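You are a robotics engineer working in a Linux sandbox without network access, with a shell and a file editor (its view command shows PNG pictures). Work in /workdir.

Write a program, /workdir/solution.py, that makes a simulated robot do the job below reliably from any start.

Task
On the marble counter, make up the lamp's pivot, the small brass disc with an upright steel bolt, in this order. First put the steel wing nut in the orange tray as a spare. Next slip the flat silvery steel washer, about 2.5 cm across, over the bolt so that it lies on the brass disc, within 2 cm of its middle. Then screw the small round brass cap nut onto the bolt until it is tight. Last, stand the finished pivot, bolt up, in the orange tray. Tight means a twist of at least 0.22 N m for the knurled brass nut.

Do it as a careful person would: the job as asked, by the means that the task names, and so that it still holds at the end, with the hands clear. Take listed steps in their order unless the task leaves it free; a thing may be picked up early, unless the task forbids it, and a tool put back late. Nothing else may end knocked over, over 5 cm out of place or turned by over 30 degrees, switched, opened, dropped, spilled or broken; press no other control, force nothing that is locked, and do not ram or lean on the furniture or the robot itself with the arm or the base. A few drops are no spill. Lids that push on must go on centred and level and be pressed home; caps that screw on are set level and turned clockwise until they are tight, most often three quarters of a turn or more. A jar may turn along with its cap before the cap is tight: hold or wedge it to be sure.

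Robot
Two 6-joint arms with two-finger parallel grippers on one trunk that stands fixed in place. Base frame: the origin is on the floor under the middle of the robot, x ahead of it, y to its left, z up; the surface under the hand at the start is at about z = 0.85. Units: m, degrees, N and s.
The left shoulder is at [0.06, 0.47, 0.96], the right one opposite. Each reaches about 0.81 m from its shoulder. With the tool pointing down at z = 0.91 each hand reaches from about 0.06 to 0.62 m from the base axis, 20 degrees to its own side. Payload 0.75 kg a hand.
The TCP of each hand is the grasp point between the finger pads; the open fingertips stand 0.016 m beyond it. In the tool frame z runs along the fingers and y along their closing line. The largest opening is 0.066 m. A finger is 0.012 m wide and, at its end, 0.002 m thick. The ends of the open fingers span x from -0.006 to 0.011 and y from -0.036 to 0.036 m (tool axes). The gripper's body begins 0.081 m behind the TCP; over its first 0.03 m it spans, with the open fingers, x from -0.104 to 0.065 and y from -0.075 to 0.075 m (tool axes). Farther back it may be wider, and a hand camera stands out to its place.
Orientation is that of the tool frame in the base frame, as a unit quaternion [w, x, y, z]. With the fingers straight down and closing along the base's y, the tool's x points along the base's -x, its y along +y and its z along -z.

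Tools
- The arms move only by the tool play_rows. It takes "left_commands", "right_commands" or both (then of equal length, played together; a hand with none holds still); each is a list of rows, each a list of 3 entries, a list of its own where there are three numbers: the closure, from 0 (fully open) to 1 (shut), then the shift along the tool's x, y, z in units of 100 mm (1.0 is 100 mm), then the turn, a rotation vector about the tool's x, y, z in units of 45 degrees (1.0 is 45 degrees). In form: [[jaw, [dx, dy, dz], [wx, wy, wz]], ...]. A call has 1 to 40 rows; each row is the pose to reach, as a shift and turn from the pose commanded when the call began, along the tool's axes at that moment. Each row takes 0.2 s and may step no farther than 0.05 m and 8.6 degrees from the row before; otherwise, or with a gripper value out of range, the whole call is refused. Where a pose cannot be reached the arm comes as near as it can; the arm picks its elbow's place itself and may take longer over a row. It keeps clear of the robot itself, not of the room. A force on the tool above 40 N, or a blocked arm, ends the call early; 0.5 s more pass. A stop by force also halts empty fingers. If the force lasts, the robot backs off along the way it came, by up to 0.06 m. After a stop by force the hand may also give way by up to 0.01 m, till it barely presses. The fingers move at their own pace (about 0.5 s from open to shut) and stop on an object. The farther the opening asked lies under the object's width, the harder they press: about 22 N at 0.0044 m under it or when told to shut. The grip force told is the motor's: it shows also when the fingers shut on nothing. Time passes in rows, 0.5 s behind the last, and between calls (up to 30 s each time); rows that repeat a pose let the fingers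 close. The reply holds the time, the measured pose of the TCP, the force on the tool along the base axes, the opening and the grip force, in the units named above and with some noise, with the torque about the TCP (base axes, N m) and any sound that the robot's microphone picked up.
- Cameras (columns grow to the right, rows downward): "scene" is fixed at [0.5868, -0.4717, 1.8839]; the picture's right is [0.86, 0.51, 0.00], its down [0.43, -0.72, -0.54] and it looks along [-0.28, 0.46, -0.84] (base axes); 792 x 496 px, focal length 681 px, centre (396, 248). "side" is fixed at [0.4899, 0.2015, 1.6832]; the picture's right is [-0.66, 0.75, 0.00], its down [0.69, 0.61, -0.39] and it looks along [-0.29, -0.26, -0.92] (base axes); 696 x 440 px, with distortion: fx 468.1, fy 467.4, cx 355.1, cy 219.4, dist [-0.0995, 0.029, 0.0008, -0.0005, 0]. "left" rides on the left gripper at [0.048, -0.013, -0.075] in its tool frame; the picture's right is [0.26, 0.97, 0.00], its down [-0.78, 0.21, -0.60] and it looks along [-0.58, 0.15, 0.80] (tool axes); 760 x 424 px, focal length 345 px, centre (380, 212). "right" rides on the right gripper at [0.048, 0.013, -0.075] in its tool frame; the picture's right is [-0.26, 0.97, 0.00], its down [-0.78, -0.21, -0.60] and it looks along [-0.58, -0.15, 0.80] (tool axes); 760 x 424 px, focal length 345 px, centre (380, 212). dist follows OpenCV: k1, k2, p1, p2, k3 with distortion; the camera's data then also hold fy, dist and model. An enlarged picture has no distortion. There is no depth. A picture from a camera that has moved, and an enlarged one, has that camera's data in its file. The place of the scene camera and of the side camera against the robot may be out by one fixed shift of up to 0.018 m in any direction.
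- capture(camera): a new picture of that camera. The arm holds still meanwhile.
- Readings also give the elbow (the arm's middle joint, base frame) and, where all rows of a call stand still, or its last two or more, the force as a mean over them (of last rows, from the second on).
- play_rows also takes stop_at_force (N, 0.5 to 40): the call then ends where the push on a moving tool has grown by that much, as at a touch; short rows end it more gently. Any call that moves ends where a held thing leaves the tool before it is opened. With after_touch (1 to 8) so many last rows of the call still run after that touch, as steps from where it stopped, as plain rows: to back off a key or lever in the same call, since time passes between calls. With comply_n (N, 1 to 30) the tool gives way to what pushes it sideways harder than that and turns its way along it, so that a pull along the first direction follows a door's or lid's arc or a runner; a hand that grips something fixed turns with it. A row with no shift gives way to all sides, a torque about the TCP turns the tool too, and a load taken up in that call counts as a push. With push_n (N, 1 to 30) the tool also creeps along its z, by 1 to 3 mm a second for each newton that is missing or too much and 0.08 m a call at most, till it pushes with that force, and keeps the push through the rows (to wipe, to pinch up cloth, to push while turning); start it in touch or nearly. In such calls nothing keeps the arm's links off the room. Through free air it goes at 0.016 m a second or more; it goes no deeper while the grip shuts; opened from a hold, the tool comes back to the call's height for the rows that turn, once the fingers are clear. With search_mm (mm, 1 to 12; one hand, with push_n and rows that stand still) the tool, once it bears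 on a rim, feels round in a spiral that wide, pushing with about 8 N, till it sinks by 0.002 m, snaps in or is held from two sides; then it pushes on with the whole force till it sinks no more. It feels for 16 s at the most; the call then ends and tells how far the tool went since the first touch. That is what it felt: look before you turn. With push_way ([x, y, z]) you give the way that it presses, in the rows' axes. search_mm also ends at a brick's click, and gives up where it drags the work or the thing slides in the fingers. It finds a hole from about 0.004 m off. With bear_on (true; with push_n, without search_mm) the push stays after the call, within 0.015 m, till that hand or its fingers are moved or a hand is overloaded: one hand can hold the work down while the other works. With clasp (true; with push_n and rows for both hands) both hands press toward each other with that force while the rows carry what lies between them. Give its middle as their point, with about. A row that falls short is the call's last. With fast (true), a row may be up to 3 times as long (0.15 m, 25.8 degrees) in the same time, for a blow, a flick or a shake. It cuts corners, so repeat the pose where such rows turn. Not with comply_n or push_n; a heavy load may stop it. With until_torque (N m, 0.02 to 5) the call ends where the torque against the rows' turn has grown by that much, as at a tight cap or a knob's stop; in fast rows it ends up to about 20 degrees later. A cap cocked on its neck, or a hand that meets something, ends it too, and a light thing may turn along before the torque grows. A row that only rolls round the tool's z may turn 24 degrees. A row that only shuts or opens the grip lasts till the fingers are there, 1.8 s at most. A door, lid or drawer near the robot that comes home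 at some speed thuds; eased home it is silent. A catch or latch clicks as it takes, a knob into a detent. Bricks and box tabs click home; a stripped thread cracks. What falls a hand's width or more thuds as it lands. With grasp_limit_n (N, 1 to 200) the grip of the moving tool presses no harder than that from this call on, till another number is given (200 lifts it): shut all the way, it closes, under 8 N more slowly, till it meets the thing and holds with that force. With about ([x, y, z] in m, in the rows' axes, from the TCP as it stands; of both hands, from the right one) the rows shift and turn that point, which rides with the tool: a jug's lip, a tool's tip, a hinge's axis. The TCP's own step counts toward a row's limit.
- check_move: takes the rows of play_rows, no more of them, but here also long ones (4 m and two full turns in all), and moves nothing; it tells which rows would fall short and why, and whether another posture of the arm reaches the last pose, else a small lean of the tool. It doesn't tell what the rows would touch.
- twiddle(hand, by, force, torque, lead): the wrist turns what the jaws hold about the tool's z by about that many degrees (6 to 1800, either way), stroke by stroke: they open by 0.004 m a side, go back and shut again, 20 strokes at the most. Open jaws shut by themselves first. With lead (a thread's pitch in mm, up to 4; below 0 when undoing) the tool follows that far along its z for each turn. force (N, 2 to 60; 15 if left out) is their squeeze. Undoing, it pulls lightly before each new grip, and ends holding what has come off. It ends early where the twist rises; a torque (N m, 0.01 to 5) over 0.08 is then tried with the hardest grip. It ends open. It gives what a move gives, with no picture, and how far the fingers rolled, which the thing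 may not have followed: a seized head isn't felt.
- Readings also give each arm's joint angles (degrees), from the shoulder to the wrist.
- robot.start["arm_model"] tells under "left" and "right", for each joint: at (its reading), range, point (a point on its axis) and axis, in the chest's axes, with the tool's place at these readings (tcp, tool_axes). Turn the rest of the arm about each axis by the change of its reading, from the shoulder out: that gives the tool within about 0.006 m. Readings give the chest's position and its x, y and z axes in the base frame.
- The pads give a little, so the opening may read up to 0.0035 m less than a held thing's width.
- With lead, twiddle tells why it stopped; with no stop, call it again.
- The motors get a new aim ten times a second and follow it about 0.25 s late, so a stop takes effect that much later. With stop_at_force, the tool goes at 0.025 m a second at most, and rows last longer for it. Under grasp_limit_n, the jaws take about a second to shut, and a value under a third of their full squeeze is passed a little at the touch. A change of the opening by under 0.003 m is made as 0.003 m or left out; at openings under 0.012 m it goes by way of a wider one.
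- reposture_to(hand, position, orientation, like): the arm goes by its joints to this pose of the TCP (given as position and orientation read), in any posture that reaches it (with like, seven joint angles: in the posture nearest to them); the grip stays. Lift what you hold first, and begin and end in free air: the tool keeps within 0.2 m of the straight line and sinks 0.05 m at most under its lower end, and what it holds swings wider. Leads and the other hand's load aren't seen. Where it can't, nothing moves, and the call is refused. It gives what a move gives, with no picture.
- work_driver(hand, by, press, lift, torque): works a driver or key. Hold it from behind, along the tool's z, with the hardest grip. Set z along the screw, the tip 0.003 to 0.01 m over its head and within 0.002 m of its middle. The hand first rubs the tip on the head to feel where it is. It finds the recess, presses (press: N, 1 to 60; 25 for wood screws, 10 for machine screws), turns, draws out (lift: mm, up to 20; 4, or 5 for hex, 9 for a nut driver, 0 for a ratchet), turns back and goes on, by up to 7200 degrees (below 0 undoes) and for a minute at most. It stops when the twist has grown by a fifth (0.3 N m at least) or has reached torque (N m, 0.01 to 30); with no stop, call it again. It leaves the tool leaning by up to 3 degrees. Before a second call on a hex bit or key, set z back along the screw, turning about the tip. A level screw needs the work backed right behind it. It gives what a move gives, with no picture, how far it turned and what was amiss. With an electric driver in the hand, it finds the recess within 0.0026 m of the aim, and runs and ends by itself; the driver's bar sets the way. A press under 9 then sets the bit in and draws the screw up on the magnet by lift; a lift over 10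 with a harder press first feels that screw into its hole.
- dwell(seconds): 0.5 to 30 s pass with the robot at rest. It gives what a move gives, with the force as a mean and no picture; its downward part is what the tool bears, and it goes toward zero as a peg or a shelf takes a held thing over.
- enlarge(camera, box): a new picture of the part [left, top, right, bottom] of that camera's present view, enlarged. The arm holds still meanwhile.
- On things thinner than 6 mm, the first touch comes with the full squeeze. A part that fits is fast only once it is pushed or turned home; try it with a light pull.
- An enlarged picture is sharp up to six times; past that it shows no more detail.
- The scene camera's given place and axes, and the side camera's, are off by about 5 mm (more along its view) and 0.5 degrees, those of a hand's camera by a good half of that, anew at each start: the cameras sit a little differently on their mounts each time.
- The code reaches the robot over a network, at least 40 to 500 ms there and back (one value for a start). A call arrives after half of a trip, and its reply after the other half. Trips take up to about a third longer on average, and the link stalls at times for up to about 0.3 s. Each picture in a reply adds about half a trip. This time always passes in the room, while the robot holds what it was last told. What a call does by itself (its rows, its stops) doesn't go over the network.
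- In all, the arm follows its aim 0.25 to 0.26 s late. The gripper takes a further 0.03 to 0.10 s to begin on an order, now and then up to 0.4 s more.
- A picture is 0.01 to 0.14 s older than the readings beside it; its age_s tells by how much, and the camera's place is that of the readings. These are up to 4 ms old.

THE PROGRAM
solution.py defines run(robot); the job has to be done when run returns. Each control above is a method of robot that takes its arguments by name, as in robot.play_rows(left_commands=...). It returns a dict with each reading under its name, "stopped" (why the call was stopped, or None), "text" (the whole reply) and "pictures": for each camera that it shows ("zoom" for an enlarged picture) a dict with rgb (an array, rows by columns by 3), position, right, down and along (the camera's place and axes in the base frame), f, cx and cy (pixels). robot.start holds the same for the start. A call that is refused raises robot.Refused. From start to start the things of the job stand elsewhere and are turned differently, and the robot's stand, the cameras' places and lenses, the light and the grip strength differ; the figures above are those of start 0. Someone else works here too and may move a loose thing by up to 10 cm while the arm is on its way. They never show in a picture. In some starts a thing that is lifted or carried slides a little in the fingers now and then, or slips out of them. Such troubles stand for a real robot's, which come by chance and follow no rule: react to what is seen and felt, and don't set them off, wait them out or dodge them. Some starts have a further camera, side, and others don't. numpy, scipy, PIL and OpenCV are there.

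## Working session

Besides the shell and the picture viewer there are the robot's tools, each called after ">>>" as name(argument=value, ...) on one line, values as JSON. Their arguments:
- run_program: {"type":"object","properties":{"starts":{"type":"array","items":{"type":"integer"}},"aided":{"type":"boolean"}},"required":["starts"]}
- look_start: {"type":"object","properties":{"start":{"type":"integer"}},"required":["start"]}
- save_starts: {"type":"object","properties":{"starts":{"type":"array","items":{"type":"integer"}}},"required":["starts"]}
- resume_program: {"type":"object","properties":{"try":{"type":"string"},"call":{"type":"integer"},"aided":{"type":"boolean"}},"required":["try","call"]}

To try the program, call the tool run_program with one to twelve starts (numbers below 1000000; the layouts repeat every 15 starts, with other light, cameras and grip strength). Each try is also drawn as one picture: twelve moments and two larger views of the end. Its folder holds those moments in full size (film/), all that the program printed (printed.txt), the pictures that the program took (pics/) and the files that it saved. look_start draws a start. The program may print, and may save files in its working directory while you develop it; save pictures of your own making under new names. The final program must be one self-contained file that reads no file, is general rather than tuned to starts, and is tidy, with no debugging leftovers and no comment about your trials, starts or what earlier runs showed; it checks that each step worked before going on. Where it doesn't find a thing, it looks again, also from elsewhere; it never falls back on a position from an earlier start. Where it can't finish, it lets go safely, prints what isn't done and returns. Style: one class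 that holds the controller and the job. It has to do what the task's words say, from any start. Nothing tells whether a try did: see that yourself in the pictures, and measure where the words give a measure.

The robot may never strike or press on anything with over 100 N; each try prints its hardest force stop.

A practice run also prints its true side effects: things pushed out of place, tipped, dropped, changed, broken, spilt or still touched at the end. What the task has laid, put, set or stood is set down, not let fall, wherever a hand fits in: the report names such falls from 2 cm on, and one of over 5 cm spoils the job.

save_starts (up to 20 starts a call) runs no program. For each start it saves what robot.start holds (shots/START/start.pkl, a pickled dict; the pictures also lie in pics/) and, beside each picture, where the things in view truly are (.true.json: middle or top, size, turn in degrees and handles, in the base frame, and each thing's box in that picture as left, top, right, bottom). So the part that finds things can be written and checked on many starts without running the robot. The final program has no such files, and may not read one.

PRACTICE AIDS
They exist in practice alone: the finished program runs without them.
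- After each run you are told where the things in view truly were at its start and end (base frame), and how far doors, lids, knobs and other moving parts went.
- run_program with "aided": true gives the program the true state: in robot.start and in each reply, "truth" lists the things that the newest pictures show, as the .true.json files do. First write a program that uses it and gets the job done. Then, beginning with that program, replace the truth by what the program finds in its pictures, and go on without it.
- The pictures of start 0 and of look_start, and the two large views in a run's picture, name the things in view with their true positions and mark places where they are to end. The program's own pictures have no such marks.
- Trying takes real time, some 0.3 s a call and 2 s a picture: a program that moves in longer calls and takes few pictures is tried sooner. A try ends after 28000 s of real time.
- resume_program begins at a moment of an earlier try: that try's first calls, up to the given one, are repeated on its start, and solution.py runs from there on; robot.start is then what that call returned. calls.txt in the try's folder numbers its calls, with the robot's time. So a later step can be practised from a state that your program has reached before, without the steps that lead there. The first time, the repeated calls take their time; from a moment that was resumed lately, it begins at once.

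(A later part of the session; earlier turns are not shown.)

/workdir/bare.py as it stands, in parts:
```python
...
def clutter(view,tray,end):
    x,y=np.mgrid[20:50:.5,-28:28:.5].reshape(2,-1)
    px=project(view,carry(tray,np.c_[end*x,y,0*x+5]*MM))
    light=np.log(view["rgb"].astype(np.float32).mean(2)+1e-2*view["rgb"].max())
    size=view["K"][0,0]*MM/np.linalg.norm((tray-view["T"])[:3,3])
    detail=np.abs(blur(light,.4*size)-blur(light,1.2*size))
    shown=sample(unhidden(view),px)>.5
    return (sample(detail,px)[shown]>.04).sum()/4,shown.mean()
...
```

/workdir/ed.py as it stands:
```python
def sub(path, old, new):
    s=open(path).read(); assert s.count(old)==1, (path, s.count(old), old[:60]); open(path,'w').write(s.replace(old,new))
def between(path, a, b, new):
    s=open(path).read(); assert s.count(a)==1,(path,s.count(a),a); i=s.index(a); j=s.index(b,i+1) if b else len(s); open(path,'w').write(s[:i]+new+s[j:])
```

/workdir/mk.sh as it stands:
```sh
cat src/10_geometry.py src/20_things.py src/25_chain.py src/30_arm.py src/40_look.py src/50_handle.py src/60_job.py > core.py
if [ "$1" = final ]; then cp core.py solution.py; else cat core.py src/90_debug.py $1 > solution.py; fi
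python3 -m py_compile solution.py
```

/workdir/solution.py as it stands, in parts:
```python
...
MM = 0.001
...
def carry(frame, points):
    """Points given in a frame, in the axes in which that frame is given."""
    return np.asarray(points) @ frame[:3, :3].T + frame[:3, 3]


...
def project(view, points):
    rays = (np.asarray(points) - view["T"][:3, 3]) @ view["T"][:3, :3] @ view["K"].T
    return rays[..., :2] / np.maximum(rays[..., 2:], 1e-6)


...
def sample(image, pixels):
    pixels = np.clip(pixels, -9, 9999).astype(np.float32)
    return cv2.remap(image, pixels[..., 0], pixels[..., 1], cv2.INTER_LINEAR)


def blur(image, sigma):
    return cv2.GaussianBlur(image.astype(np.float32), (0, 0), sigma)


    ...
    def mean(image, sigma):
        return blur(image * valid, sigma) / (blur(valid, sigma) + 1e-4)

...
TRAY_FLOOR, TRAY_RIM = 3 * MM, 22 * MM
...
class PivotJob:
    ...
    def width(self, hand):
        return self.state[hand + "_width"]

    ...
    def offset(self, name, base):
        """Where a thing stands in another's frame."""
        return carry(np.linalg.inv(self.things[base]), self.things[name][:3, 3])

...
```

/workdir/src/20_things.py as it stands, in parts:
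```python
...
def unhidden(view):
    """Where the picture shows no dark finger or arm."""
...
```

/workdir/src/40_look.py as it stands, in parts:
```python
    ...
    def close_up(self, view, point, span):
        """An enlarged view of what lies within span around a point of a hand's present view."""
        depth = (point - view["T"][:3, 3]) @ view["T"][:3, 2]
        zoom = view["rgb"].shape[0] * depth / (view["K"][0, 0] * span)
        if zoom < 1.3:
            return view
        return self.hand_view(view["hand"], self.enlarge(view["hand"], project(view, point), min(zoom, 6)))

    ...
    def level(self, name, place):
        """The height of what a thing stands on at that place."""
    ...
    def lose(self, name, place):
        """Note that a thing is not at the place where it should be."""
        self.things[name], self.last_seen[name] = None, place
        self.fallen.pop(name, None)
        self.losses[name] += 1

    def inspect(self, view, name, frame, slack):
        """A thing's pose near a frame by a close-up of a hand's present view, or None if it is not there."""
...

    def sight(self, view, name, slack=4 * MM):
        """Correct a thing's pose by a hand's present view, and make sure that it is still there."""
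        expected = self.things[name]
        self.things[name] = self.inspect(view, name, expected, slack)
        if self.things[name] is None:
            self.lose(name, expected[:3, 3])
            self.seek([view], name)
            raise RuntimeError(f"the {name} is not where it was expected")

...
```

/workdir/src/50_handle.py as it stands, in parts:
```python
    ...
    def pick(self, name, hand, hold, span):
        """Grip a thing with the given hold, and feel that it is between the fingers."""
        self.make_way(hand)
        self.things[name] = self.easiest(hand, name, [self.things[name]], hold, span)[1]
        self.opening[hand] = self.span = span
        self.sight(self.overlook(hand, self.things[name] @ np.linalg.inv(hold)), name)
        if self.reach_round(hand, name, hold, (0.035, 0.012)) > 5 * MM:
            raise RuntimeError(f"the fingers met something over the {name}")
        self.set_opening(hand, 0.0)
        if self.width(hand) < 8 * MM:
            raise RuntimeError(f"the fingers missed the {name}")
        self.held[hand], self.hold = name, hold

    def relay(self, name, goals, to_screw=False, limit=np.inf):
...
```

```bash
cd /workdir; cat src/20_things.py; cat bare.py
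```

```text
# ---------------------------------------------------------------- the things
# A shape is a list of convex solids, each given by points around the middle of the thing's foot.
# A single ring shows only from the side from which it runs counter-clockwise.

def rings(*sections):
    """Points on circles around z, each given by radius and height in mm."""
    angles = np.linspace(0, 2 * np.pi, 60, endpoint=False)
    return np.vstack([np.c_[r * np.cos(angles), r * np.sin(angles), np.full(60, z)] for r, z in sections]) * MM


def rounded(length, width, radius, height):
    """Points round a level rectangle with round corners, given in mm."""
    corner = rings((radius, height)) @ turn([0, 0, 3])
    return corner + np.sign(corner) * [length / 2 - radius, width / 2 - radius, 0] * MM


def wing(side):
    profile = [(7.2, 3.0), (5.3, 9.5), (14.0, 18.8), (16.8, 19.5), (18.5, 18.0), (18.8, 15.5), (16.3, 11.5)]
    return np.array([(side * x, y, z) for x, z in profile for y in (-1.2, 1.2)]) * MM


SHAPES = {
    "tray": [np.vstack([rounded(125.2, 85.2, 12, 20.2), rounded(120, 80, 10, 2)])],
    "pivot": [rings((33.4, 0.3), (33.5, 3.1))],
    "cap nut": [rings((14.35, 0), (14.35, 8.6), (11.4, 15.3), (6, 18.2), (1, 19))],
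    "washer": [rings((11.85, 2.1)), rings((6.4, 2.1))],
    "wing nut": [rings((5.95, 8.5)), rings((3.55, 8.5)), wing(-1), wing(1)],
    "bolt end": [rings((3.0, 59.8))],
}
# The shapes as seen from any side, and the turns about x and y in which things may come to rest.
ALL_ROUND = {
    "pivot": SHAPES["pivot"] * 2 + [rings((5.2, 8), (5.4, 60))],
    "cap nut": SHAPES["cap nut"] * 2 + [rings((5.4, 0))[::-1]],
    "washer": [rings((11.85, 0), (11.85, 2.1)), rings((6.4, 2.1)), rings((6.4, 0))[::-1]],
    "wing nut": SHAPES["wing nut"] + [rings((7.2, 0), (5.95, 8.5)), rings((7.2, 0))[::-1], rings((3.55, 0))[::-1]],
}
TILTS = {
    "pivot": [(0, 12), (0, 113)],
    "cap nut": [(0, 5), (0, 90), (0, 133), (0, 175)],
    "washer": [(0, 10), (0, 60)],
    "wing nut": [(0, 5), (0, 25), (0, 50), (0, 175), (30, 0), (114, 0), (88, 15), (88, -15), (25, 45), (-25, 45)],
}
# Height and radii (mm) of the circles by which the round things are spotted.
CIRCLES = {"pivot": (2.1, [33.5]), "cap nut": (8.5, [14.3]), "washer": (2.1, [11.9, 6.4]),
           "wing nut": (8.5, [5.95, 3.55])}
RADIUS = {"tray": 50 * MM, "pivot": 33.5 * MM, "cap nut": 14 * MM, "washer": 12 * MM, "wing nut": 19 * MM}
BRASS = ("pivot", "cap nut")
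GOOD_FIT = {"tray": 0.55, "pivot": 0.55, "cap nut": 0.52, "washer": 0.58, "wing nut": 0.45}


def contour(view, solids, frame, count=60):
    """Points along the solids' outlines in the thing's own frame, and their normals in the picture."""
    points, normals = [np.zeros((1, 3))], [np.zeros((1, 2))]
    for solid in solids:
        pixels = project(view, carry(frame, solid))
        if len(solid) == 60 and cv2.contourArea(pixels.astype(np.float32), oriented=True) > 0:
            continue
        loop = cv2.convexHull(pixels.astype(np.float32), returnPoints=False).ravel()
        loop = np.r_[loop, loop[0]]
        sides = np.diff(pixels[loop], axis=0)
        lengths = np.linalg.norm(sides, axis=1) + 1e-9
        run = np.r_[0, np.cumsum(lengths)]
        stops = (np.arange(count) + 0.5) / count * run[-1]
        points.append(np.array([np.interp(stops, run, axis) for axis in solid[loop].T]).T)
        normals.append((sides[:, ::-1] * [1, -1] / lengths[:, None])[np.searchsorted(run, stops) - 1])
    return np.vstack(points), np.vstack(normals)


def pixel_size(view, point):
    return max((point - view["T"][:3, 3]) @ view["T"][:3, 2], 0.01) / view["K"][0, 0]


def unhidden(view):
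    """Where the picture shows no dark finger or arm."""
    if "unhidden" not in view:
        light = blur(view["rgb"].max(2), 1.0)
        dark = cv2.morphologyEx((light < 0.33 * np.percentile(light, 95)).astype(np.uint8),
                                cv2.MORPH_OPEN, np.ones((3, 3), np.uint8))
        _, labels = cv2.connectedComponents(dark)
        at_border = np.r_[labels[0], labels[-1], labels[:, 0], labels[:, -1]]
        free = ~np.isin(labels, at_border[at_border > 0])
        view["unhidden"] = cv2.erode(free.astype(np.float32), np.ones((7, 7)), borderValue=0)
    return view["unhidden"]


def edges(image, sigma):
    """The colour structure tensor (xx, xy, yy), scaled so that a clear edge gives about one."""
    smooth = np.log(blur(image, sigma) + 30)
    dx, dy = (cv2.Sobel(smooth, cv2.CV_32F, *order, scale=sigma / 8) for order in ((1, 0), (0, 1)))
    tensor = np.dstack([np.einsum("ijk,ijk->ij", a, b) for a, b in ((dx, dx), (dx, dy), (dy, dy))])
    energy = tensor[..., 0] + tensor[..., 2]
    return tensor / (energy + 0.012 * np.sqrt(energy) + 0.008 ** 2)[..., None]


def edge_scores(view, solids, frame, trials, slack):
    """For each trial pose near a frame, how well edges follow the outline; and the part in view."""
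    points, normals = contour(view, solids, frame)
    seen = sample(unhidden(view), project(view, carry(frame, points))[None])[0] > 0.5
    if seen.mean() < 0.15:
        return np.zeros(len(trials)), 0.0
    sigma = float(np.clip(round(2 * slack / pixel_size(view, frame[:3, 3])) / 2, 0.8, 5))
    if ("edges", sigma) not in view:
        view["edges", sigma] = edges(view["rgb"], sigma) * view.get("focus", unhidden(view))[..., None]
    moved = points[seen] @ trials[:, :3, :3].transpose(0, 2, 1) + trials[:, None, :3, 3]
    x, y = normals[seen].T
    across = np.c_[x * x - y * y, 4 * x * y, y * y - x * x]
    return np.einsum("tpk,pk->t", sample(view["edges", sigma], project(view, moved)), across) / len(seen), seen.mean()


def fit(views, solids, frame, spread, plane=np.eye(3)):
    """The pose within spread (x, y, z, turns about them) of a frame that best fits the views' edges.

    Also gives the fit's quality, from 0 to 1, and how much of the outline was in view."""
    spread = np.r_[spread, np.zeros(6 - len(spread))]
    free = np.flatnonzero(spread)
    count = {1: 20, 2: 12, 3: 6}.get(len(free), 2)
    lattice = np.array(list(itertools.product(np.linspace(-1, 1, 2 * count + 1), repeat=len(free))))
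    while True:
        steps = np.zeros((len(lattice), 6))
        steps[:, free] = lattice * spread[free]
        trials = np.tile(np.eye(4), (len(steps), 1, 1))
        trials[:, :3, :3] = turn(steps[:, 3:] @ plane.T) @ frame[:3, :3]
        trials[:, :3, 3] = frame[:3, 3] + steps[:, :3] @ plane.T
        pitch = spread[:3].max() / count
        results = [edge_scores(view, solids, frame, trials, max(0.5 * pitch, 0.12 * MM)) for view in views]
        scores, seen = (sum(each) for each in zip(*results))
        if not seen:
            return frame, 0.0, 0.0
        frame = trials[scores.argmax()]
        if pitch < 0.07 * MM:
            return frame, scores.max() / seen, seen
        spread = spread * min(0.55, 2.0 / count)


def tints(view):
    """Each pixel's brightness, green and blue, the latter against red, all relative to the marble's."""
    if "tints" not in view:
        rgb = blur(view["rgb"], 1.0) + 1
        values = np.dstack([rgb[..., 0], rgb[..., 1] / rgb[..., 0], rgb[..., 2] / rgb[..., 0]])
        some = values[::4, ::4].reshape(-1, 3)
        marble = some[(some[:, 0] > 0.5 * np.percentile(some[:, 0], 95)) & (some[:, 1] > 0.78) & (some[:, 2] > 0.6)]
        view["tints"] = values / (np.median(marble, axis=0) if len(marble) > 200 else np.float32([200, 0.93, 0.84]))
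    return view["tints"]


def looks_like(name, views, frame):
    """Whether the colours in and around a fitted outline suit that thing."""
    inside, around = [], []
    for view in views:
        outline = project(view, carry(frame, contour(view, [np.vstack(SHAPES[name])], frame)[0]))
        for scales, found in (((0.6, 0.8), inside), ((1.3, 1.5), around)):
            pixels = outline.mean(0) + np.multiply.outer(scales, outline - outline.mean(0))
            shown = sample(unhidden(view), pixels) > 0.5
            if shown.any():
                found.append(sample(tints(view), pixels)[shown])
    if not inside or not around:
        return False
    green, blue = np.percentile(np.vstack(inside), 35, axis=0)[1:]
    if name == "tray":
        return green < 0.78
    on_counter = np.median(np.vstack(around)[:, 0]) > 0.5
    return on_counter and (green > 0.72 and blue < 0.78) == (name in BRASS)


def footprint(view, height):
    """The map cells that a view covers well: their slices, first corner and size."""
    rows, columns = view["rgb"].shape[:2]
    places = on_plane(view, np.mgrid[0:columns:15j, 0:rows:15j].reshape(2, -1).T, height)
    cells = (places[(places - view["T"][:3, 3]) @ view["T"][:3, 2] > 0, :2] - MAP_CORNER) / MAP_STEP
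    low = np.clip(cells.min(0, initial=1e9), 0, np.array(MAP_SIZE) - 8).astype(int)
    high = np.clip(cells.max(0, initial=0), low + 8, MAP_SIZE).astype(int)
    return np.s_[low[1]:high[1], low[0]:high[0]], MAP_CORNER + low * MAP_STEP, tuple((high - low).tolist())


def tray_guesses(views):
    """The poses of orange patches of about the tray's size."""
    orange, shown = np.zeros((2,) + MAP_SIZE[::-1], np.float32)
    for view in views:
        cells, corner, size = footprint(view, 18 * MM)
        light, green, _ = np.moveaxis(tints(view), 2, 0)
        orange[cells] += from_above(view, unhidden(view) * ((green < 0.76) & (light > 0.5)), corner, size, 18 * MM)
        shown[cells] += from_above(view, unhidden(view), corner, size, 18 * MM)
    mask = cv2.morphologyEx((orange > 0.5 * shown + 0.1).astype(np.uint8), cv2.MORPH_OPEN, np.ones((5, 5), np.uint8))
    guesses = []
    for blob in cv2.findContours(mask, cv2.RETR_EXTERNAL, cv2.CHAIN_APPROX_SIMPLE)[0]:
        middle, sides, angle = cv2.minAreaRect(blob)
        if 0.05 < min(sides) * MAP_STEP < 0.11 and 0.09 < max(sides) * MAP_STEP < 0.16:
            guesses.append(pose(turn([0, 0, angle + 90 * (sides[0] < sides[1])]),
                                grid_places(np.array([middle]), MAP_CORNER)[0]))
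    return guesses


def peak_places(score, allowed):
    """The four highest allowed peaks of a map."""
    peaks = np.argwhere((score == cv2.dilate(score, np.ones((25, 25)))) & (score > 0.08))
    places = grid_places(peaks[np.argsort(-score[tuple(peaks.T)]), ::-1], MAP_CORNER)
    return [place for place in places if allowed(place)][:4]


def round_guesses(name, views, allowed):
    """The places where edges best follow that thing's circles."""
    height, radii = CIRCLES[name]
    field = np.zeros(MAP_SIZE[::-1] + (3,), np.float32)
    for view in views:
        cells, corner, size = footprint(view, height * MM)
        xx, xy, yy = np.moveaxis(edges(from_above(view, view["rgb"], corner, size, height * MM), 0.9), 2, 0)
        shown = from_above(view, unhidden(view), corner, size, height * MM)
        field[cells] += np.dstack([(xx - yy) * shown, 2 * xy * shown, shown])
    reach = int(max(radii) * MM / MAP_STEP) + 4
    y, x = np.mgrid[-reach:reach + 1, -reach:reach + 1]
    band = sum(np.exp(-(np.hypot(x, y) - radius * MM / MAP_STEP) ** 2) for radius in radii)
    angle = 2 * np.arctan2(y, x)
    along, askew, shown = (cv2.filter2D(field[..., k].copy(), -1, band * factor / band.sum())
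                           for k, factor in enumerate((np.cos(angle), np.sin(angle), 1)))
    return [pose(position=place) for place in peak_places((along + askew) / (shown + 0.5), allowed)]


def refit(name, views, frame, slack, fallen=None):
    """A thing's pose near a frame, on the same level; the fit's quality; how much was in view."""
    swing = {"tray": 1000, "wing nut": 4000}.get(name, 3000 if fallen else 0) * slack
    return fit(views, fallen or SHAPES[name], frame, [slack, slack, 0, 0, 0, swing])


def spot(name, views, allowed):
    """The pose of a thing that stands on the counter at an allowed place, or None."""
    best, best_quality = None, GOOD_FIT[name]
    for guess in tray_guesses(views) if name == "tray" else round_guesses(name, views, allowed):
        if name == "wing nut":
            guess = max((guess @ pose(turn([0, 0, yaw])) for yaw in range(0, 180, 5)), key=lambda frame: sum(
                edge_scores(view, SHAPES[name], frame, frame[None], 0.5 * MM)[0][0] for view in views))
        frame, quality, seen = refit(name, views, guess, (12 if name == "tray" else 2.5) * MM)
        quality *= min(1.0, seen / 0.6)
        if quality > best_quality and allowed(frame[:3, 3]) and looks_like(name, views, frame):
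            best, best_quality = frame, quality
    return best


def metal(view, name):
    """Where a picture has the colour of that thing's metal and, but for the smooth disc, sharp edges."""
    light, green, blue = np.moveaxis(tints(view), 2, 0)
    sharp = cv2.morphologyEx(np.log(light * blue), cv2.MORPH_GRADIENT, np.ones((7, 7))) > 0.22
    brass, steel = (green > 0.72) & (blue < 0.68), (green > 0.8) & (blue > 0.7)
    shiny = sharp & (blur(brass if name == "cap nut" else steel, 3) > 0.7)
    return unhidden(view) * (shiny | brass if name == "pivot" else shiny)


def metal_guesses(name, views, allowed):
    """The places where the views agree on a small patch of that thing's metal."""
    share, shown = np.zeros((2,) + MAP_SIZE[::-1], np.float32)
    height = {"pivot": 25, "cap nut": 12}.get(name, 7) * MM
    for view in views:
        cells, corner, size = footprint(view, height)
        share[cells] += from_above(view, metal(view, name), corner, size, height)
        shown[cells] += from_above(view, unhidden(view), corner, size, height)
    near, around = (blur(share, sigma) / (blur(shown, sigma) + 0.3)
                    for sigma in np.array([0.4, 1.2]) * RADIUS[name] / MAP_STEP)
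    return peak_places(near - around / 2, allowed)


def resting_guesses(views, solids, tilts, place, pitch):
    """For each tilt, the two poses near a place whose outlines best suit the edges."""
    lattice = np.zeros((15 * 15, 4, 4))
    lattice[:, :2, 3] = pitch * np.mgrid[-7:8, -7:8].reshape(2, -1).T
    for tilt in tilts:
        guesses = []
        for yaw in range(0, 360, 15):
            axes = turn([0, 0, yaw]) @ turn([*tilt, 0])
            frame = pose(axes, place - (np.vstack(solids) @ axes[2]).min() * UP)
            scores = sum(edge_scores(view, solids, frame, frame + lattice, pitch / 2)[0] for view in views)
            guesses.append((np.max(scores), frame + lattice[np.argmax(scores)]))
        yield from (frame for _, frame in sorted(guesses, key=lambda guess: -guess[0])[:2])


def spot_fallen(name, views, allowed):
    """The pose of a metal thing that may lie any way up, from views of several sides; or None."""
    focused = [{"rgb": view["rgb"], "K": view["K"], "T": view["T"],
                "focus": (blur(metal(view, name), 5) > 0.1) * unhidden(view)} for view in views]
    middle = np.vstack(ALL_ROUND[name]).mean(0)
    solids, pitch = [solid - middle for solid in ALL_ROUND[name]], RADIUS[name] / 12
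    points = np.vstack(solids)
    best, best_quality = None, 0.47
    for place in metal_guesses(name, views, allowed):
        near = [view for view in focused if sample(unhidden(view), project(view, place + points[None])).any()]
        for frame in resting_guesses(near, solids, TILTS[name], place, pitch) if near else ():
            for spread in ([2 * pitch] * 3, [pitch, pitch, 0, 12, 12, 12], [pitch] * 3):
                frame, quality, seen = fit(near, solids, frame, spread)
                if quality < best_quality / 2:
                    break
            quality *= min(1.0, seen / 1.2)
            if quality > best_quality and allowed(np.r_[frame[:2, 3], carry(frame, points)[:, 2].min()]):
                best, best_quality = frame @ upright(*-middle), quality
    return best


def true_scale(views, things):
    """By how much the map has to grow for the tray and the disc to have their real sizes."""
    def quality(scale):
        return sum(fit(views, [solid / scale for solid in SHAPES[name]], things[name], [0.8 * MM] * 2)[1]
                   for name in ("tray", "pivot") if things.get(name) is not None)

    scales = np.linspace(0.97, 1.03, 31)
    scores = np.array([quality(scale) for scale in scales])
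    weights = np.exp((scores - scores.max()) / 0.02)
    return weights @ scales / weights.sum()

import pickle,glob,os,numpy as np,cv2
from core import *
def clutter(view,tray,end):
    x,y=np.mgrid[20:50:.5,-28:28:.5].reshape(2,-1)
    px=project(view,carry(tray,np.c_[end*x,y,0*x+5]*MM))
    light=np.log(view["rgb"].astype(np.float32).mean(2)+1e-2*view["rgb"].max())
    size=view["K"][0,0]*MM/np.linalg.norm((tray-view["T"])[:3,3])
    detail=np.abs(blur(light,.4*size)-blur(light,1.2*size))
    shown=sample(unhidden(view),px)>.5
    return (sample(detail,px)[shown]>.04).sum()/4,shown.mean()
P,N=[],[]
for d in sorted(glob.glob('runs/032_*')+glob.glob('runs/031_*'))+['runs/036_start3010']:
    D=pickle.load(open(d+'/debug.pkl','rb')); L=pickle.load(open(d+'/log.pkl','rb'))
    pics=sorted((f for f in os.listdir(d+'/pics') if f.endswith('png') and not f.startswith('000')),key=lambda f:int(f.split('_')[0]))
    idx=[i for i,(t,k,o) in enumerate(L) if t in('capture','enlarge')]; F=dict(zip(idx[::-1],pics[::-1]))
    def V(n,K,T): return dict(view_of(dict(L[n][2]['pictures'][F[n][:-4].split('_')[1]],rgb=cv2.imread(d+'/pics/'+F[n])[...,::-1].copy()),T))
    last={f['views'][0][0]:f for f in D['fits'] if len(f['views'])==1 and f['solids'][0].shape==SHAPES['tray'][0].shape and np.allclose(f['solids'][0],SHAPES['tray'][0])}
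    T=[]
    for n,f in last.items():
        o=L[n][2]; tr={t['name']:np.array(t['centre']) for t in o.get('truth',[]) if 'centre' in t}
        if 'wing nut' not in tr or 'orange sponge dish' not in tr or tr['wing nut'][2]>.865: continue
        off=tr['wing nut']-tr['orange sponge dish']
        if np.linalg.norm(off)>.045: continue
        tray=f['result'][0]; end=np.sign(off@tray[:3,0]); v=V(*f['views'][0])
        a=clutter(v,tray,end); b=clutter(v,tray,-end)
        if '036' in d: T.append(round(a[0])); continue
        if 'brass pivot disc' in tr and np.linalg.norm((tr['brass pivot disc']-tr['orange sponge dish'])[:2])<.06: continue
        P.append(a[0]); N.append(b[0])
    if '036' in d:
        for f in D['fits']:
            for n,K,Tc in f['views']:
                if n and 100<n<240 and n not in last:
                    last[n]=1; v=V(n,K,Tc); a=clutter(v,tray,end)
                    if a[1]>.7: T.append((round(a[0]),round(clutter(v,tray,-end)[0])))
        print('toppled',T)
print(len(P),'nut',np.percentile(P,[0,5,25,50]).round(),'bare',np.percentile(N,[50,75,95,100]).round())
```

```bash
cd /workdir; cat src/25_chain.py src/30_arm.py; cat src/90_debug.py; cat exp_unstow.py
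```

```text
# ---------------------------------------------------------------- room and reach
# A bulk is a list of boxes in mm: the spans along x, y and z, and a radius added round the sides.

BULKS = {
    "tray": [(-62, 62, 36, 42, 0, 22, 0), (-62, 62, -42, -36, 0, 22, 0),
             (56, 62, -42, 42, 0, 22, 0), (-62, -56, -42, 42, 0, 22, 0)],
    "pivot": [(0, 0, 0, 0, 0, 5, 33.5), (0, 0, 0, 0, 0, 60, 6)],
    "cap nut": [(0, 0, 0, 0, 0, 19, 14)],
    "washer": [(0, 0, 0, 0, 0, 3, 12)],
    "wing nut": [(0, 0, 0, 0, 0, 9, 7), (-17, 17, 0, 0, 3, 19, 2)],
}


def hand_bulk(hand, opening):
    """The rail, body, wrist, the two cameras with their stalks, and the fingers, in the tool frame."""
    camera = -13 if hand == "left" else 13
    boxes = [(-20, 20, -75, 75, -98, -74), (-38, 30, -18, 18, -135, -80), (-30, 30, -30, 30, -220, -135),
             (-104, -63, -22, 22, -112, -90), (-112, -38, -22, 22, -137, -105),
             (20, 65, camera - 9, camera + 9, -89, -66)]
    for z in range(16, -74, -10):
        thick, wide = min(4 + 0.44 * (16 - z), 26), min(7 + 0.33 * (16 - z), 28)
        boxes += [(2 - wide, 2 + wide, y, y + thick, z - 10, z) for y in (opening / 2 / MM, -opening / 2 / MM - thick)]
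    return [box + (0,) for box in boxes]


@functools.lru_cache(maxsize=None)
def hand_points(hand, opening):
    return MM * np.vstack([list(itertools.product(*(np.linspace(low, high, int(high - low) // 14 + 2)
                                                    for low, high in np.reshape(box[:6], (3, 2)))))
                           for box in hand_bulk(hand, opening)])


def room(points, bulk, frame):
    """The least distance from points to a bulk that stands at a frame."""
    boxes = np.array(bulk) * MM
    local = carry(np.linalg.inv(frame), points)[:, None]
    beyond = np.maximum(np.maximum(boxes[:, 0:6:2] - local, local - boxes[:, 1:6:2]), 0)
    return np.hypot(np.maximum(np.hypot(beyond[..., 0], beyond[..., 1]) - boxes[:, 6], 0), beyond[..., 2]).min()


def unit(vector):
    return vector / (np.linalg.norm(vector) + 1e-12)


def arccos(cosine):
    return np.degrees(np.arccos(np.clip(cosine, -1, 1)))


def heading(vector):
    return np.degrees(np.arctan2(vector[1], vector[0]))


def arm_of(start, hand):
    """The shoulder's place and the lengths of the upper arm, the forearm and the hand."""
    model = start["arm_model"][hand]
    joints = np.array([model["point"][1], model["point"][3], model["point"][5], model["tcp"]])
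    return joints[0] + start["chest position"], np.linalg.norm(np.diff(joints, axis=0), axis=1)


def posture(arm, tool):
    """How an arm stands for a read tool pose: its angles, and its joints as point, axis and stiffness."""
    shoulder, (upper, lower, hand) = arm
    wrist = tool[:3, 3] - hand * tool[:3, 2]
    span = np.linalg.norm(wrist - shoulder)
    across = unit(np.cross(UP, wrist - shoulder))
    rise = arccos((upper ** 2 + span ** 2 - lower ** 2) / (2 * upper * span))
    elbow = shoulder + upper * turn(-rise * across) @ unit(wrist - shoulder)
    forearm = unit(wrist - elbow)
    hinge = unit(np.cross(forearm, tool[:3, 2]))
    return {"lift": 90 - arccos((elbow - shoulder)[2] / upper),
            "bend": arccos((span ** 2 - upper ** 2 - lower ** 2) / (2 * upper * lower)),
            "swivel": arccos(hinge @ across),
            "flex": arccos(forearm @ tool[:3, 2]),
            "roll": heading([hinge @ tool[:3, 1], hinge @ tool[:3, 0]]),
            "joints": [(shoulder, across, 265), (elbow, across, 227), (wrist, forearm, 10.4), (wrist, hinge, 37)]}


def swung(arm, tool, angle):
    """A read tool pose turned upward about the shoulder."""
    shoulder, across, _ = posture(arm, tool)["joints"][0]
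    swing = turn(-angle * across)
    return pose(swing, shoulder - swing @ shoulder) @ tool


def raised(arm, tool, height):
    """A read tool pose lifted by the shoulder alone."""
    return swung(arm, tool, np.degrees(height / np.linalg.norm((tool[:3, 3] - arm[0])[:2])))


def sag(arm, tool):
    """By about how many degrees the shoulder trails its aim while it lifts the arm."""
    return 3.2 * np.linalg.norm((tool[:3, 3] - arm[0])[:2])


# ---------------------------------------------------------------- grips

# The pads' point of contact (x, and depth behind the tips), its height on the thing, the opening
# around and on the thing, all in mm; and the steepest lean of the hand in degrees.
GRIPS = {
    "wing nut": SimpleNamespace(x=2.8, depth=3.0, height=5.0, opening=25, width=12.0, lean=40),
    "washer": SimpleNamespace(x=2.8, depth=1.2, height=1.2, opening=38, width=22.6, lean=20),
    "cap nut": SimpleNamespace(x=0.8, depth=4.0, height=5.5, opening=44, width=26.6, lean=40),
    "pivot": SimpleNamespace(x=2.0, depth=10.0, height=54.0, opening=44, width=26.6, lean=40),
}


def grip_on(name, lean=0):
    """A thing's pose in the tool frame when a hand that leans so far grips it."""
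    grip, axes = GRIPS[name], pointing(0, lean)
    pad = np.array([grip.x + 2 * np.sign(lean), 0, 16 - grip.depth])
    height = grip.height + 3 * np.sin(np.radians(abs(lean)))
    return np.linalg.inv(pose(axes, (height * UP - axes @ pad) * MM))


# ---------------------------------------------------------------- the job

STATIONS = [("right", 0.29, -0.16, 0), ("left", 0.29, 0.03, -15), ("left", 0.29, 0.12, -5),
            ("left", 0.29, 0.22, 0), ("right", 0.29, -0.04, 15)]    # hand, x, y and yaw for an overview
REST = {"left": (0.25, 0.38, 0.16), "right": (0.25, -0.38, 0.16)}
MEETING = np.array([0.37, 0.15, 0.055])     # where both hands can work on the pivot at once
CLEAR_HEIGHT = 0.1                          # of empty fingertips on their way
CLEAR_GAP = 0.018                           # round a carried thing on its way
MILD_PRICES = (1.4, 2.5)                    # of grips that lean little enough to keep the tray in view
TRAY_FLOOR, TRAY_RIM = 3 * MM, 22 * MM
TRAY_INSIDE = np.array([56, 36]) * MM       # half the length and width
DISC_TOP, BOLT_TOP, THREAD_END = 5 * MM, 60 * MM, 49 * MM
PITCH = 1.5 * MM
TIGHT = 0.22                                # N m
FORCE_LIMIT = 39.5                          # N; about here the robot gives up a command
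WRIST_STOP = 160.0                          # degrees of roll to either side


class PivotJob:
    """Controls both arms and does the job. A step that goes wrong raises RuntimeError and is tried again."""

    def __init__(self, robot):
        self.robot = robot
        self.state = robot.start
        self.first_pictures = robot.start["pictures"]
        self.arms = {hand: arm_of(robot.start, hand) for hand in HANDS}
        self.aim = {hand: self.read(hand) for hand in HANDS}
        self.opening = dict.fromkeys(HANDS, OPENING)
        self.error = {hand: upright(z=-COUNTER_HEIGHT) for hand in HANDS}
        self.read_mount, self.mount = {}, {}    # each camera's pose in its tool frame, as told and as measured
        self.marble = None                      # the map of the marble's pattern
        self.area = None                        # the part of the counter where things may be set down
        self.things = {}                        # each loose thing's pose; None while it is lost from sight
        self.last_seen = {}                     # where each lost thing was
        self.losses = collections.Counter()     # how often each thing has been lost
        self.fallen = {}                        # the shape of each fallen thing, in an upright frame under its grip
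        self.held = dict.fromkeys(HANDS)        # the name of what each hand carries
        self.hold = None                        # the carried thing's pose in the tool frame
        self.span = OPENING                     # the opening with which it was taken
        self.twists = []                        # the twist reached at each tightening

    # ------------------------------------------------------------ the arms

    def call(self, tool, **arguments):
        reply = getattr(self.robot, tool)(**arguments)
        if "left_position" in reply:
            self.state = reply
        return reply

    def read(self, hand):
        """A tool's pose as the motors tell it."""
        w, x, y, z = self.state[hand + "_orientation"]
        return pose(Rotation.from_quat([x, y, z, w]).as_matrix(), self.state[hand + "_position"])

    def corrected(self, hand, read):
        """The true pose that goes with a read one."""
        error = self.error[hand]
        return pose(error[:3, :3] @ read[:3, :3], read[:3, 3] + error[:3, 3])

    def as_read(self, hand, frame):
        """The read pose that goes with a true one."""
        error = self.error[hand]
        return pose(error[:3, :3].T @ frame[:3, :3], frame[:3, 3] - error[:3, 3])

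    def where(self, hand):
        return self.corrected(hand, self.read(hand))

    def width(self, hand):
        return self.state[hand + "_width"]

    def angles(self, hand, tool):
        return posture(self.arms[hand], self.as_read(hand, tool))

    def miss(self, hand, goal):
        """The shift of the fingertips and the turn that are still lacking."""
        now = self.where(hand)
        return carry(goal, TIP) - carry(now, TIP), turn_of(goal[:3, :3] @ now[:3, :3].T)

    def play(self, hand, aims):
        """Send read poses as rows; tell whether they ran to their end. If not, the arm is aimed at where it is."""
        for first in range(0, len(aims), 40):
            batch = aims[first:first + 40]
            steps = [np.linalg.inv(self.aim[hand]) @ aim for aim in batch]
            rows = [[1 - self.opening[hand] / OPENING, (step[:3, 3] * 10).tolist(),
                     (turn_of(step[:3, :3]) / 45).tolist()] for step in steps]
            reply = self.call("play_rows", **{hand + "_commands": rows})
            self.aim[hand] = batch[-1]
            overloaded = np.linalg.norm(reply[hand + "_wrist_force"]) > FORCE_LIMIT
            if reply["stopped"] or overloaded or "out of reach" in reply["text"]:
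                self.aim[hand] = self.read(hand)
                if not reply["stopped"]:
                    self.call("reposture_to", hand=hand, position=reply[hand + "_position"],
                              orientation=reply[hand + "_orientation"], like=reply[hand + "_joint angles"])
                return False
        return True

    def taut(self, hand, goal):
        """The aim with the shoulder's friction taken up toward a read pose; and whether the shoulder lifts."""
        arm, aim = self.arms[hand], self.aim[hand]
        now, aimed, wanted = (posture(arm, tool)["lift"] for tool in (self.read(hand), aim, goal))
        least = min(0.25, 0.35 / sag(arm, aim))
        if wanted > now + least:
            return swung(arm, aim, max(0.0, now + sag(arm, aim) - aimed)), True
        return swung(arm, aim, min(0.0, now - aimed) if wanted < now - least else 0.0), False

    def relax(self, hand):
        """Aim the shoulder at the middle of its friction, so that a small load moves it neither way."""
        arm, aim = self.arms[hand], self.aim[hand]
        now, aimed = (posture(arm, tool)["lift"] for tool in (self.read(hand), aim))
        self.play(hand, [swung(arm, aim, now + sag(arm, aim) / 3 - aimed)])

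    def glide(self, hand, goal, stride=0.03):
        """Go straight to about a pose; the soft joints leave the tool some millimetres off."""
        arm, goal = self.arms[hand], self.as_read(hand, goal)
        for pace in (stride, stride / 3):
            start, lifting = self.taut(hand, goal)
            aims = path(start, swung(arm, goal, sag(arm, goal) * lifting), pace)
            if self.play(hand, path(self.aim[hand], start, 0.045) + aims + aims[-1:]):
                return
        raise RuntimeError(f"the {hand} hand was stopped on its way")

    def nudge(self, hand, shift, spin=(0, 0, 0), dip=0.0):
        """Move the fingertips on from where they are, keeping the joints' lag; then dip by the shoulder alone."""
        arm, lever = self.arms[hand], self.aim[hand][:3, :3] @ TIP
        step = np.r_[shift + lever - turn(spin) @ lever, spin]
        start, _ = self.taut(hand, raised(arm, nudged(self.read(hand), step), -dip))
        aims = path(start, raised(arm, nudged(start, step), -dip), 0.01)
        if not self.play(hand, path(self.aim[hand], start, 0.045) + aims + aims[-1:]):
            raise RuntimeError(f"the {hand} hand was stopped")

    def settle(self, hand, goal, across, height=2 * MM):
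        """Work the tool onto a pose in free air, against the joints' friction, growing less choosy."""
        for patience in np.linspace(1, 2.5, 20):
            shift, spin = self.miss(hand, goal)
            if max(np.linalg.norm(shift[:2]) / across, abs(shift[2]) / height, np.linalg.norm(spin)) < patience:
                return
            self.nudge(hand, shift - np.clip(0.3 * shift, -2 * MM, 2 * MM), spin - np.clip(0.5 * spin, -0.4, 0.4))

    def press(self, hand, force):
        """Bear down harder by so many newtons, without dragging sideways."""
        tool, step = self.read(hand), np.zeros(6)
        for point, axis, stiffness in posture(self.arms[hand], tool)["joints"]:
            motion = np.cross(axis, tool[:3, 3] - point)
            step -= np.r_[motion, np.degrees(axis)] * motion[2] * force / stiffness
        self.play(hand, path(self.aim[hand], nudged(self.aim[hand], step), 0.005))

    def lower(self, hand, goal, steer=True):
        """Ease the tool down to a pose, or until it touches something; return the height that is left.

        The shoulder leads and the other joints follow only as far as it has gone, so a stall does not drag."""
        stalled = sunk = 0.0
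        for _ in range(60):
            shift, spin = self.miss(hand, goal)
            if shift[2] > -0.9 * MM:
                break
            drop = min(2.5 * MM, -shift[2])
            self.nudge(hand, steer * np.r_[0.5 * shift[:2], -sunk], steer * 0.3 * spin, drop - steer * sunk)
            sunk = self.miss(hand, goal)[0][2] - shift[2]
            stalled = stalled + drop if sunk < 0.25 * drop else 0.0
            push = self.state[hand + "_wrist_force"][2]
            if stalled > np.interp(push, [7, 14], [11 * MM, 0]):
                self.press(hand, min(-3, 8 - push))
                break
        return -self.miss(hand, goal)[0][2]

    def alight(self, hand, goal, height, across):
        """Line up at a height over a pose and sink onto it by the shoulder alone, anew if the tool drifts off."""
        def over(rise):
            return self.corrected(hand, raised(self.arms[hand], self.as_read(hand, goal), rise))

        for patience in np.linspace(1.4, 3, 7):
            self.settle(hand, over(height), across)
            self.lower(hand, over(0.55 * height), steer=False)
            if np.linalg.norm(self.miss(hand, over(-self.miss(hand, goal)[0][2]))[0]) < patience * across:
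                break
        return self.lower(hand, goal, steer=False)

    def roll(self, hand, angle, pitch=0.0, pace=20.0):
        """Turn the tool round its own z, clockwise if above zero, following a thread's pitch."""
        parts = np.linspace(0, angle, int(abs(angle) / pace) + 2)[1:]
        if not self.play(hand, [self.aim[hand] @ upright(z=pitch * part / 360, yaw=part) for part in parts]):
            raise RuntimeError(f"the {hand} wrist was stopped")

    def set_opening(self, hand, opening):
        self.opening[hand] = opening
        self.play(hand, [self.aim[hand]] * 2)


import pickle, time as _time, traceback, io, os, builtins
np.set_printoptions(precision=2, suppress=True, linewidth=220)
_LOG, _OUT, _FITS, _STATES, _DEPTH = [], [], [], {}, [0]
_T0 = _time.time()
_NAMES = {'tray': 'orange sponge dish', 'pivot': 'brass pivot disc', 'cap nut': 'knurled brass nut', 'washer': 'washer', 'wing nut': 'wing nut'}
def say(*a): _OUT.append('%d %s' % (len(_LOG) - 1, ' ' * _DEPTH[0]) + ' '.join(str(x) for x in a))
def print(*a): builtins.print(*a); say('##', *a)
def mm(v): return '(' + ' '.join('%.1f' % (x * 1000) for x in v) + ')'
def r1(v, d=1): return '(' + ' '.join('%.*f' % (d, x) for x in v) + ')'
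def _strip(o): return dict(o, pictures={c: {k: v for k, v in p.items() if k != 'rgb'} for c, p in o['pictures'].items()})
_call = PivotJob.call
def _logged(self, tool, **k):
    if not _LOG: _LOG.append(('start', {}, _strip(self.robot.start)))
    o = _call(self, tool, **k); _LOG.append((tool, k, _strip(o)))
    for p in o['pictures'].values(): p['n'] = len(_LOG) - 1
    extra = [l for l in o['text'].split('\n') if not l.startswith(('clock', 'left_', 'right_', 'chest', 'left joints', 'right joints', 'taken', 'stops so far')) and 'times; it has' not in l]
    if extra: say('!!', tool, ' | '.join(extra)[:400])
    return o
PivotJob.call = _logged
_view_of = view_of
def view_of(p, f): return dict(_view_of(p, f), n=p.get('n'))
_fit = fit
def fit(views, solids, frame, spread, plane=np.eye(3)):
    r = _fit(views, solids, frame, spread, plane)
    _FITS.append(dict(at=len(_LOG) - 1, views=[(v.get('n'), v['K'], v['T'].copy()) for v in views], solids=solids, frame=frame.copy(), spread=spread, plane=plane, result=(r[0].copy(),) + r[1:])); return r
_locate = locate_camera
def locate_camera(v, m):
    ok = _locate(v, m)
    if not ok: say('!! not located', v['n'])
    return ok
def truth(job, name):
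    for t in job.state.get('truth', []):
        if t['name'] == _NAMES.get(name) and 'centre' in t: return '%s@%s t%d y%d' % (name[:3], r1((np.array(t['centre']) - [0, 0, .85]) * 1000, 0), t['tilt'], t['yaw'])
    return ''
def st(j, h):
    s = j.state; T = j.where(h)
    return '%s tips%s z%s r%.0f lag%s F%s w%.1f' % (h[0].upper(), mm(carry(T, TIP)), r1(np.degrees(np.arcsin(T[:2, 2]))), -s[h + '_joint angles'][6], r1((j.aim[h] - j.read(h))[:3, 3] * 1000, 0), r1(s[h + '_wrist_force'], 0), s[h + '_width'] * 1000)
def q(): return 'q%.2f/%.2f' % _FITS[-1]['result'][1:]
def _wrap(name, tell, before=None):
    f = getattr(PivotJob, name, None)
    if f is None: return
    def g(j, *a, **k):
        n = len(_LOG)
        if before:
            say('>', name, before(j, *a), 't%.0f' % (_time.time() - _T0)); _DEPTH[0] += 1
            _STATES[max(n - 1, 0)] = pickle.dumps({k: v for k, v in j.__dict__.items() if k not in ('robot', 'state', 'marble', 'first_pictures')})
        r = 'RAISED'
        try:
            r = f(j, *a, **k); return r
        finally:
            if before: _DEPTH[0] -= 1
            try:
                if tell: say(name, 'x%d' % (len(_LOG) - n), tell(j, r, *a))
            except Exception as e: say(name, 'RAISED' if isinstance(r, str) else repr(e), q())
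    setattr(PivotJob, name, g)
for _n in ('survey', 'stow_wing_nut', 'lay_washer', 'screw_nut', 'start_nut', 'run_nut_down', 'tighten', 'stow_pivot', 'withdraw', 'clear_hands', 'put', 'pick', 'let_go', 'search', 'stand_up'):
    _wrap(_n, None, lambda j, *a: ' '.join(str(x) for x in a if isinstance(x, (str, int))))
_wrap('survey', lambda j, r: ' '.join('%s%s' % (n, mm(f[:2, 3]) if f is not None else None) for n, f in j.things.items()))
_wrap('travel', lambda j, r, h, g: st(j, h) + ' ' + truth(j, j.held[h]))
_wrap('settle', lambda j, r, h, g, *a: 'miss' + mm(j.miss(h, g)[0]) + ' ' + st(j, h))
_wrap('lower', lambda j, r, h, g, *a: 'miss' + mm(j.miss(h, g)[0]) + ' ' + st(j, h) + ' ' + truth(j, j.held[h]))
_wrap('press', lambda j, r, h, f: '%g ' % f + st(j, h))
_wrap('set_opening', lambda j, r, h, o: st(j, h) + ' grip%.0f' % j.state[h + '_grip_force'])
_wrap('stroke', lambda j, r, *a: truth(j, 'cap nut') + ' ' + truth(j, 'pivot'))
_wrap('sight', lambda j, r, v, n, *a: '%s %s at%s moved%s %s' % (n, q(), mm(j.things[n][:2, 3]), mm((_FITS[-1]['result'][0] - _FITS[-1]['frame'])[:2, 3]), truth(j, n)) + (' ' + truth(j, 'cap nut') if n == 'pivot' and 'cap nut' not in j.things else ''))
_wrap('sight_hold', lambda j, r, v: '%s hold%s up%s %s' % (q(), mm(j.hold[:3, 3]), r1(np.degrees(np.arcsin(j.hold[:2, 2]))), truth(j, j.held[v['hand']])))
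_wrap('pivot_follows', lambda j, r: '%s stays %.2f follows %.2f %s' % (r, _FITS[-2]['result'][1], _FITS[-1]['result'][1], truth(j, 'pivot')))
_wrap('twist', lambda j, r, a: r1([(np.array(o['left_wrist_torque']) - o['right_wrist_torque']) @ a / 2 for _, _, o in _LOG[-14:] if o.get('right_grip_force', 0) > 5], 2) + st(j, 'left'))
_wrap('seek_fallen', lambda j, r, v, n: '%s tilt %.0f %s %s' % (n, r, j.things[n] is not None and mm(j.things[n][:3, 3]), truth(j, n)))
_wrap('seek', lambda j, r, v, n: '%s %s %s %s' % (n, q(), j.things[n] is not None and mm(j.things[n][:3, 3]), truth(j, n)))
_wrap('nut_height', lambda j, r, v: '%s %.1f' % (q(), r * 1000))
def resume(robot, folder, n):
    j = PivotJob.__new__(PivotJob); d = pickle.load(open('/workdir/runs/%s/debug.pkl' % folder, 'rb'))
    j.__dict__.update(pickle.loads(d['states'][n]), robot=robot, state=robot.start, first_pictures=d['first'], marble=tuple(m.astype(np.float32) for m in d['marble'])); return j
def run(robot):
    j = None
    try:
        if 'experiment' in globals():
            j = prepare(robot); experiment(j)
        else:
            j = PivotJob(robot); j.work()
    except Exception: print(traceback.format_exc())
    say('real time %.0f' % (_time.time() - _T0), 'clock', j and j.state['clock'])
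    open('out.txt', 'w').write('\n'.join(_OUT) + '\n')
    pickle.dump(_LOG, open('log.pkl', 'wb'))
    pickle.dump(dict(fits=_FITS, states=_STATES, first=j.first_pictures, marble=j.marble and [m.astype(np.float16) for m in j.marble]), open('debug.pkl', 'wb'))

def prepare(robot):
    j = resume(robot, '032_start310', 662)
    for h in HANDS:
        s = j.state
        j.aim[h] = j.read(h)
        j.call("reposture_to", hand=h, position=s[h + "_position"], orientation=s[h + "_orientation"], like=s[h + "_joint angles"])
    return j
def experiment(j):
    j.things["pivot"] = j.things["tray"] @ j.pivot_goal()
    j.park("left")
    for h, x, y, yaw in (STATIONS[2], STATIONS[4]):
        j.opening[h] = OPENING
        j.glide(h, pose(pointing(yaw, -8), (x, y, 0.18)))
        _, j.read_mount[h], j.mount[h] = j.find_mount(h)
        j.look(h); j.park(h)
    j.lose("pivot", j.things["pivot"][:3, 3])
    print(j.attempt(j.stow_pivot), j.attempt(j.stow_pivot))
```

```bash
cd /workdir; cat > e_last.py <<'EOF'
from ed import *
sub('src/20_things.py', '''def footprint(view, height):''', '''def clutter(view, tray, end):
    """How many square mm of fine detail show at one end of the tray's floor, which is smooth when bare."""
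    x, y = np.mgrid[20:50:0.5, -28:28:0.5]
    pixels = project(view, carry(tray, np.dstack([end * x, y, np.full_like(x, 5)]) * MM))
    light = np.log(view["rgb"].mean(2) + 2.5)
    size = view["K"][0, 0] * MM / np.linalg.norm((tray - view["T"])[:3, 3])
    detail = np.abs(blur(light, 0.4 * size) - blur(light, 1.2 * size)) * unhidden(view)
    return (sample(detail, pixels) > 0.04).sum() / 4


def footprint(view, height):''')
sub('src/40_look.py', '''    def sight(self, view, name, slack=4 * MM):
        """Correct a thing's pose by a hand's present view, and make sure that it is still there."""
        expected = self.things[name]
        self.things[name] = self.inspect(view, name, expected, slack)
        if self.things[name] is None:
            self.lose(name, expected[:3, 3])
''', '''    def lies_in_tray(self, view, name):
        """Whether a thing that should stand at an end of the tray shows there at all, any way up."""
        tray = self.things["tray"]
        if self.level(name, self.things[name][:3, 3]) != TRAY_FLOOR:
            return False
        along = self.offset(name, "tray")[0]
        return abs(along) > 27 * MM and clutter(self.close_up(view, tray[:3, 3], 0.13), tray, np.sign(along)) > 190

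    def sight(self, view, name, slack=4 * MM):
        """Correct a thing's pose by a hand's present view, and make sure that it is still there."""
        frame = self.inspect(view, name, self.things[name], slack)
        if frame is not None:
            self.things[name] = frame
        elif name != "wing nut" or not self.lies_in_tray(view, name):
            self.lose(name, self.things[name][:3, 3])
''')
sub('src/50_handle.py', '''        if self.width(hand) < 8 * MM:
            raise RuntimeError(f"the fingers missed the {name}")
''', '''        if self.width(hand) < 8 * MM:
            self.lose(name, self.things[name][:3, 3])
            raise RuntimeError(f"the fingers missed the {name}")
''')
EOF
python3 e_last.py; sh mk.sh final; awk 'length>120' solution.py; grep -n -E "pickle|truth|open\(" solution.py; python3 -m pyflakes solution.py 2>&1 | head; diff final_v3.py solution.py; cp solution.py final_v4.py; cp final_v3.py solution.py; grep -l "fingers missed" runs/*/printed.txt
```

```text
python3.13: No module named pyflakes
491a492,501
> def clutter(view, tray, end):
>     """How many square mm of fine detail show at one end of the tray's floor, which is smooth when bare."""
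>     x, y = np.mgrid[20:50:0.5, -28:28:0.5]
>     pixels = project(view, carry(tray, np.dstack([end * x, y, np.full_like(x, 5)]) * MM))
>     light = np.log(view["rgb"].mean(2) + 2.5)
>     size = view["K"][0, 0] * MM / np.linalg.norm((tray - view["T"])[:3, 3])
>     detail = np.abs(blur(light, 0.4 * size) - blur(light, 1.2 * size)) * unhidden(view)
>     return (sample(detail, pixels) > 0.04).sum() / 4
> 
> 
755a766
> MILD_PRICES = (1.4, 2.5)                    # of grips that lean little enough to keep the tray in view
1105a1117,1124
>     def lies_in_tray(self, view, name):
>         """Whether a thing that should stand at an end of the tray shows there at all, any way up."""
>         tray = self.things["tray"]
>         if self.level(name, self.things[name][:3, 3]) != TRAY_FLOOR:
>             return False
>         along = self.offset(name, "tray")[0]
>         return abs(along) > 27 * MM and clutter(self.close_up(view, tray[:3, 3], 0.13), tray, np.sign(along)) > 190
> 
1108,1111c1127,1131
<         expected = self.things[name]
<         self.things[name] = self.inspect(view, name, expected, slack)
<         if self.things[name] is None:
<             self.lose(name, expected[:3, 3])
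---
>         frame = self.inspect(view, name, self.things[name], slack)
>         if frame is not None:
>             self.things[name] = frame
>         elif name != "wing nut" or not self.lies_in_tray(view, name):
>             self.lose(name, self.things[name][:3, 3])
1184,1185c1204,1205
<     def plan(self, name, start, goals, to_screw=False):
<         """The best hand, hold and opening for taking a thing from a start to one of the goals, or None."""
---
>     def plan(self, name, start, goals, to_screw=False, limit=np.inf):
>         """The best hand, hold and opening that take a thing from a start to a goal at under a price, or None."""
1188c1208
<         best, least = None, np.inf
---
>         best, least = None, limit
1284a1305
>             self.lose(name, self.things[name][:3, 3])
1287a1309,1320
>     def relay(self, name, goals, to_screw=False, limit=np.inf):
>         """Unless one grip takes a thing to a goal at under a price, move it to a free spot from where one does."""
>         start = self.things[name]
>         if self.plan(name, start, goals(start), to_screw, limit):
>             return
>         for stop in self.free_spots(name, MEETING if to_screw else MEETING * [1, 0, 0]):
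>             way = self.plan(name, stop, goals(stop), to_screw, limit) and self.plan(name, start, [stop], limit=limit)
>             if way:
>                 self.pick(name, *way)
>                 self.put(way[0], [stop])
>                 return
> 
1289a1323
>         self.relay(name, goals, to_screw)
1293,1299c1327,1328
<             stop = next((frame for frame in self.free_spots(name, MEETING if to_screw else MEETING * [1, 0, 0])
<                          if self.plan(name, start, [frame]) and self.plan(name, frame, goals(frame), to_screw)), None)
<             if stop is None:
<                 self.lose(name, start[:3, 3])
<                 raise RuntimeError(f"the {name} is out of reach")
<             self.put(self.fetch(name, lambda _: [stop]), [stop])
<             return self.fetch(name, goals, to_screw)
---
>             self.lose(name, start[:3, 3])
>             raise RuntimeError(f"the {name} is out of reach")
1406,1407c1435,1436
<         """Whether a thing lies round the bolt, or on the tray's floor with room left for the pivot."""
<         offset = np.abs(self.offset(name, base)[:2])
---
>         """Whether a thing lies round the bolt, or at its own end of the tray's floor."""
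>         offset = self.offset(name, base)[:2]
1411,1412c1440,1443
<             return all(offset < TRAY_INSIDE) and gap > RADIUS["pivot"] - MM
<         return all(offset < (TRAY_INSIDE - 27 * MM if name == "pivot" else 4 * MM))
---
>             return all(np.abs(offset) < TRAY_INSIDE) and gap > RADIUS["pivot"] - MM
>         if name == "pivot":
>             return all(np.abs(offset - self.pivot_goal()[:2, 3]) < 8 * MM)
>         return all(np.abs(offset) < 4 * MM)
1610a1642,1648
>     def unstow_pivot(self):
>         """Set the pivot back on the counter if it is in the tray, where it may hide the wing nut or rest on it."""
>         self.find("pivot")
>         if self.level("pivot", self.things["pivot"][:3, 3]):
>             spots = self.free_spots("pivot", MEETING * [1, 0, 0])[:6]
>             self.put(self.fetch("pivot", lambda _: spots), spots)
> 
1613c1651,1660
<         self.stow_wing_nut()
---
>         try:
>             self.stow_wing_nut()
>         except RuntimeError:
>             self.clear_hands()
>             self.unstow_pivot()
>             raise
>         self.find("pivot")
>         if not self.placed("pivot", "tray"):
>             for limit in MILD_PRICES:
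>                 self.relay("pivot", lambda _: [self.things["tray"] @ self.pivot_goal()], limit=limit)
runs/036_start3010/printed.txt
```

```bash
cd /workdir; sh mk.sh exp_unstow.py
```

```text
(no output)
```

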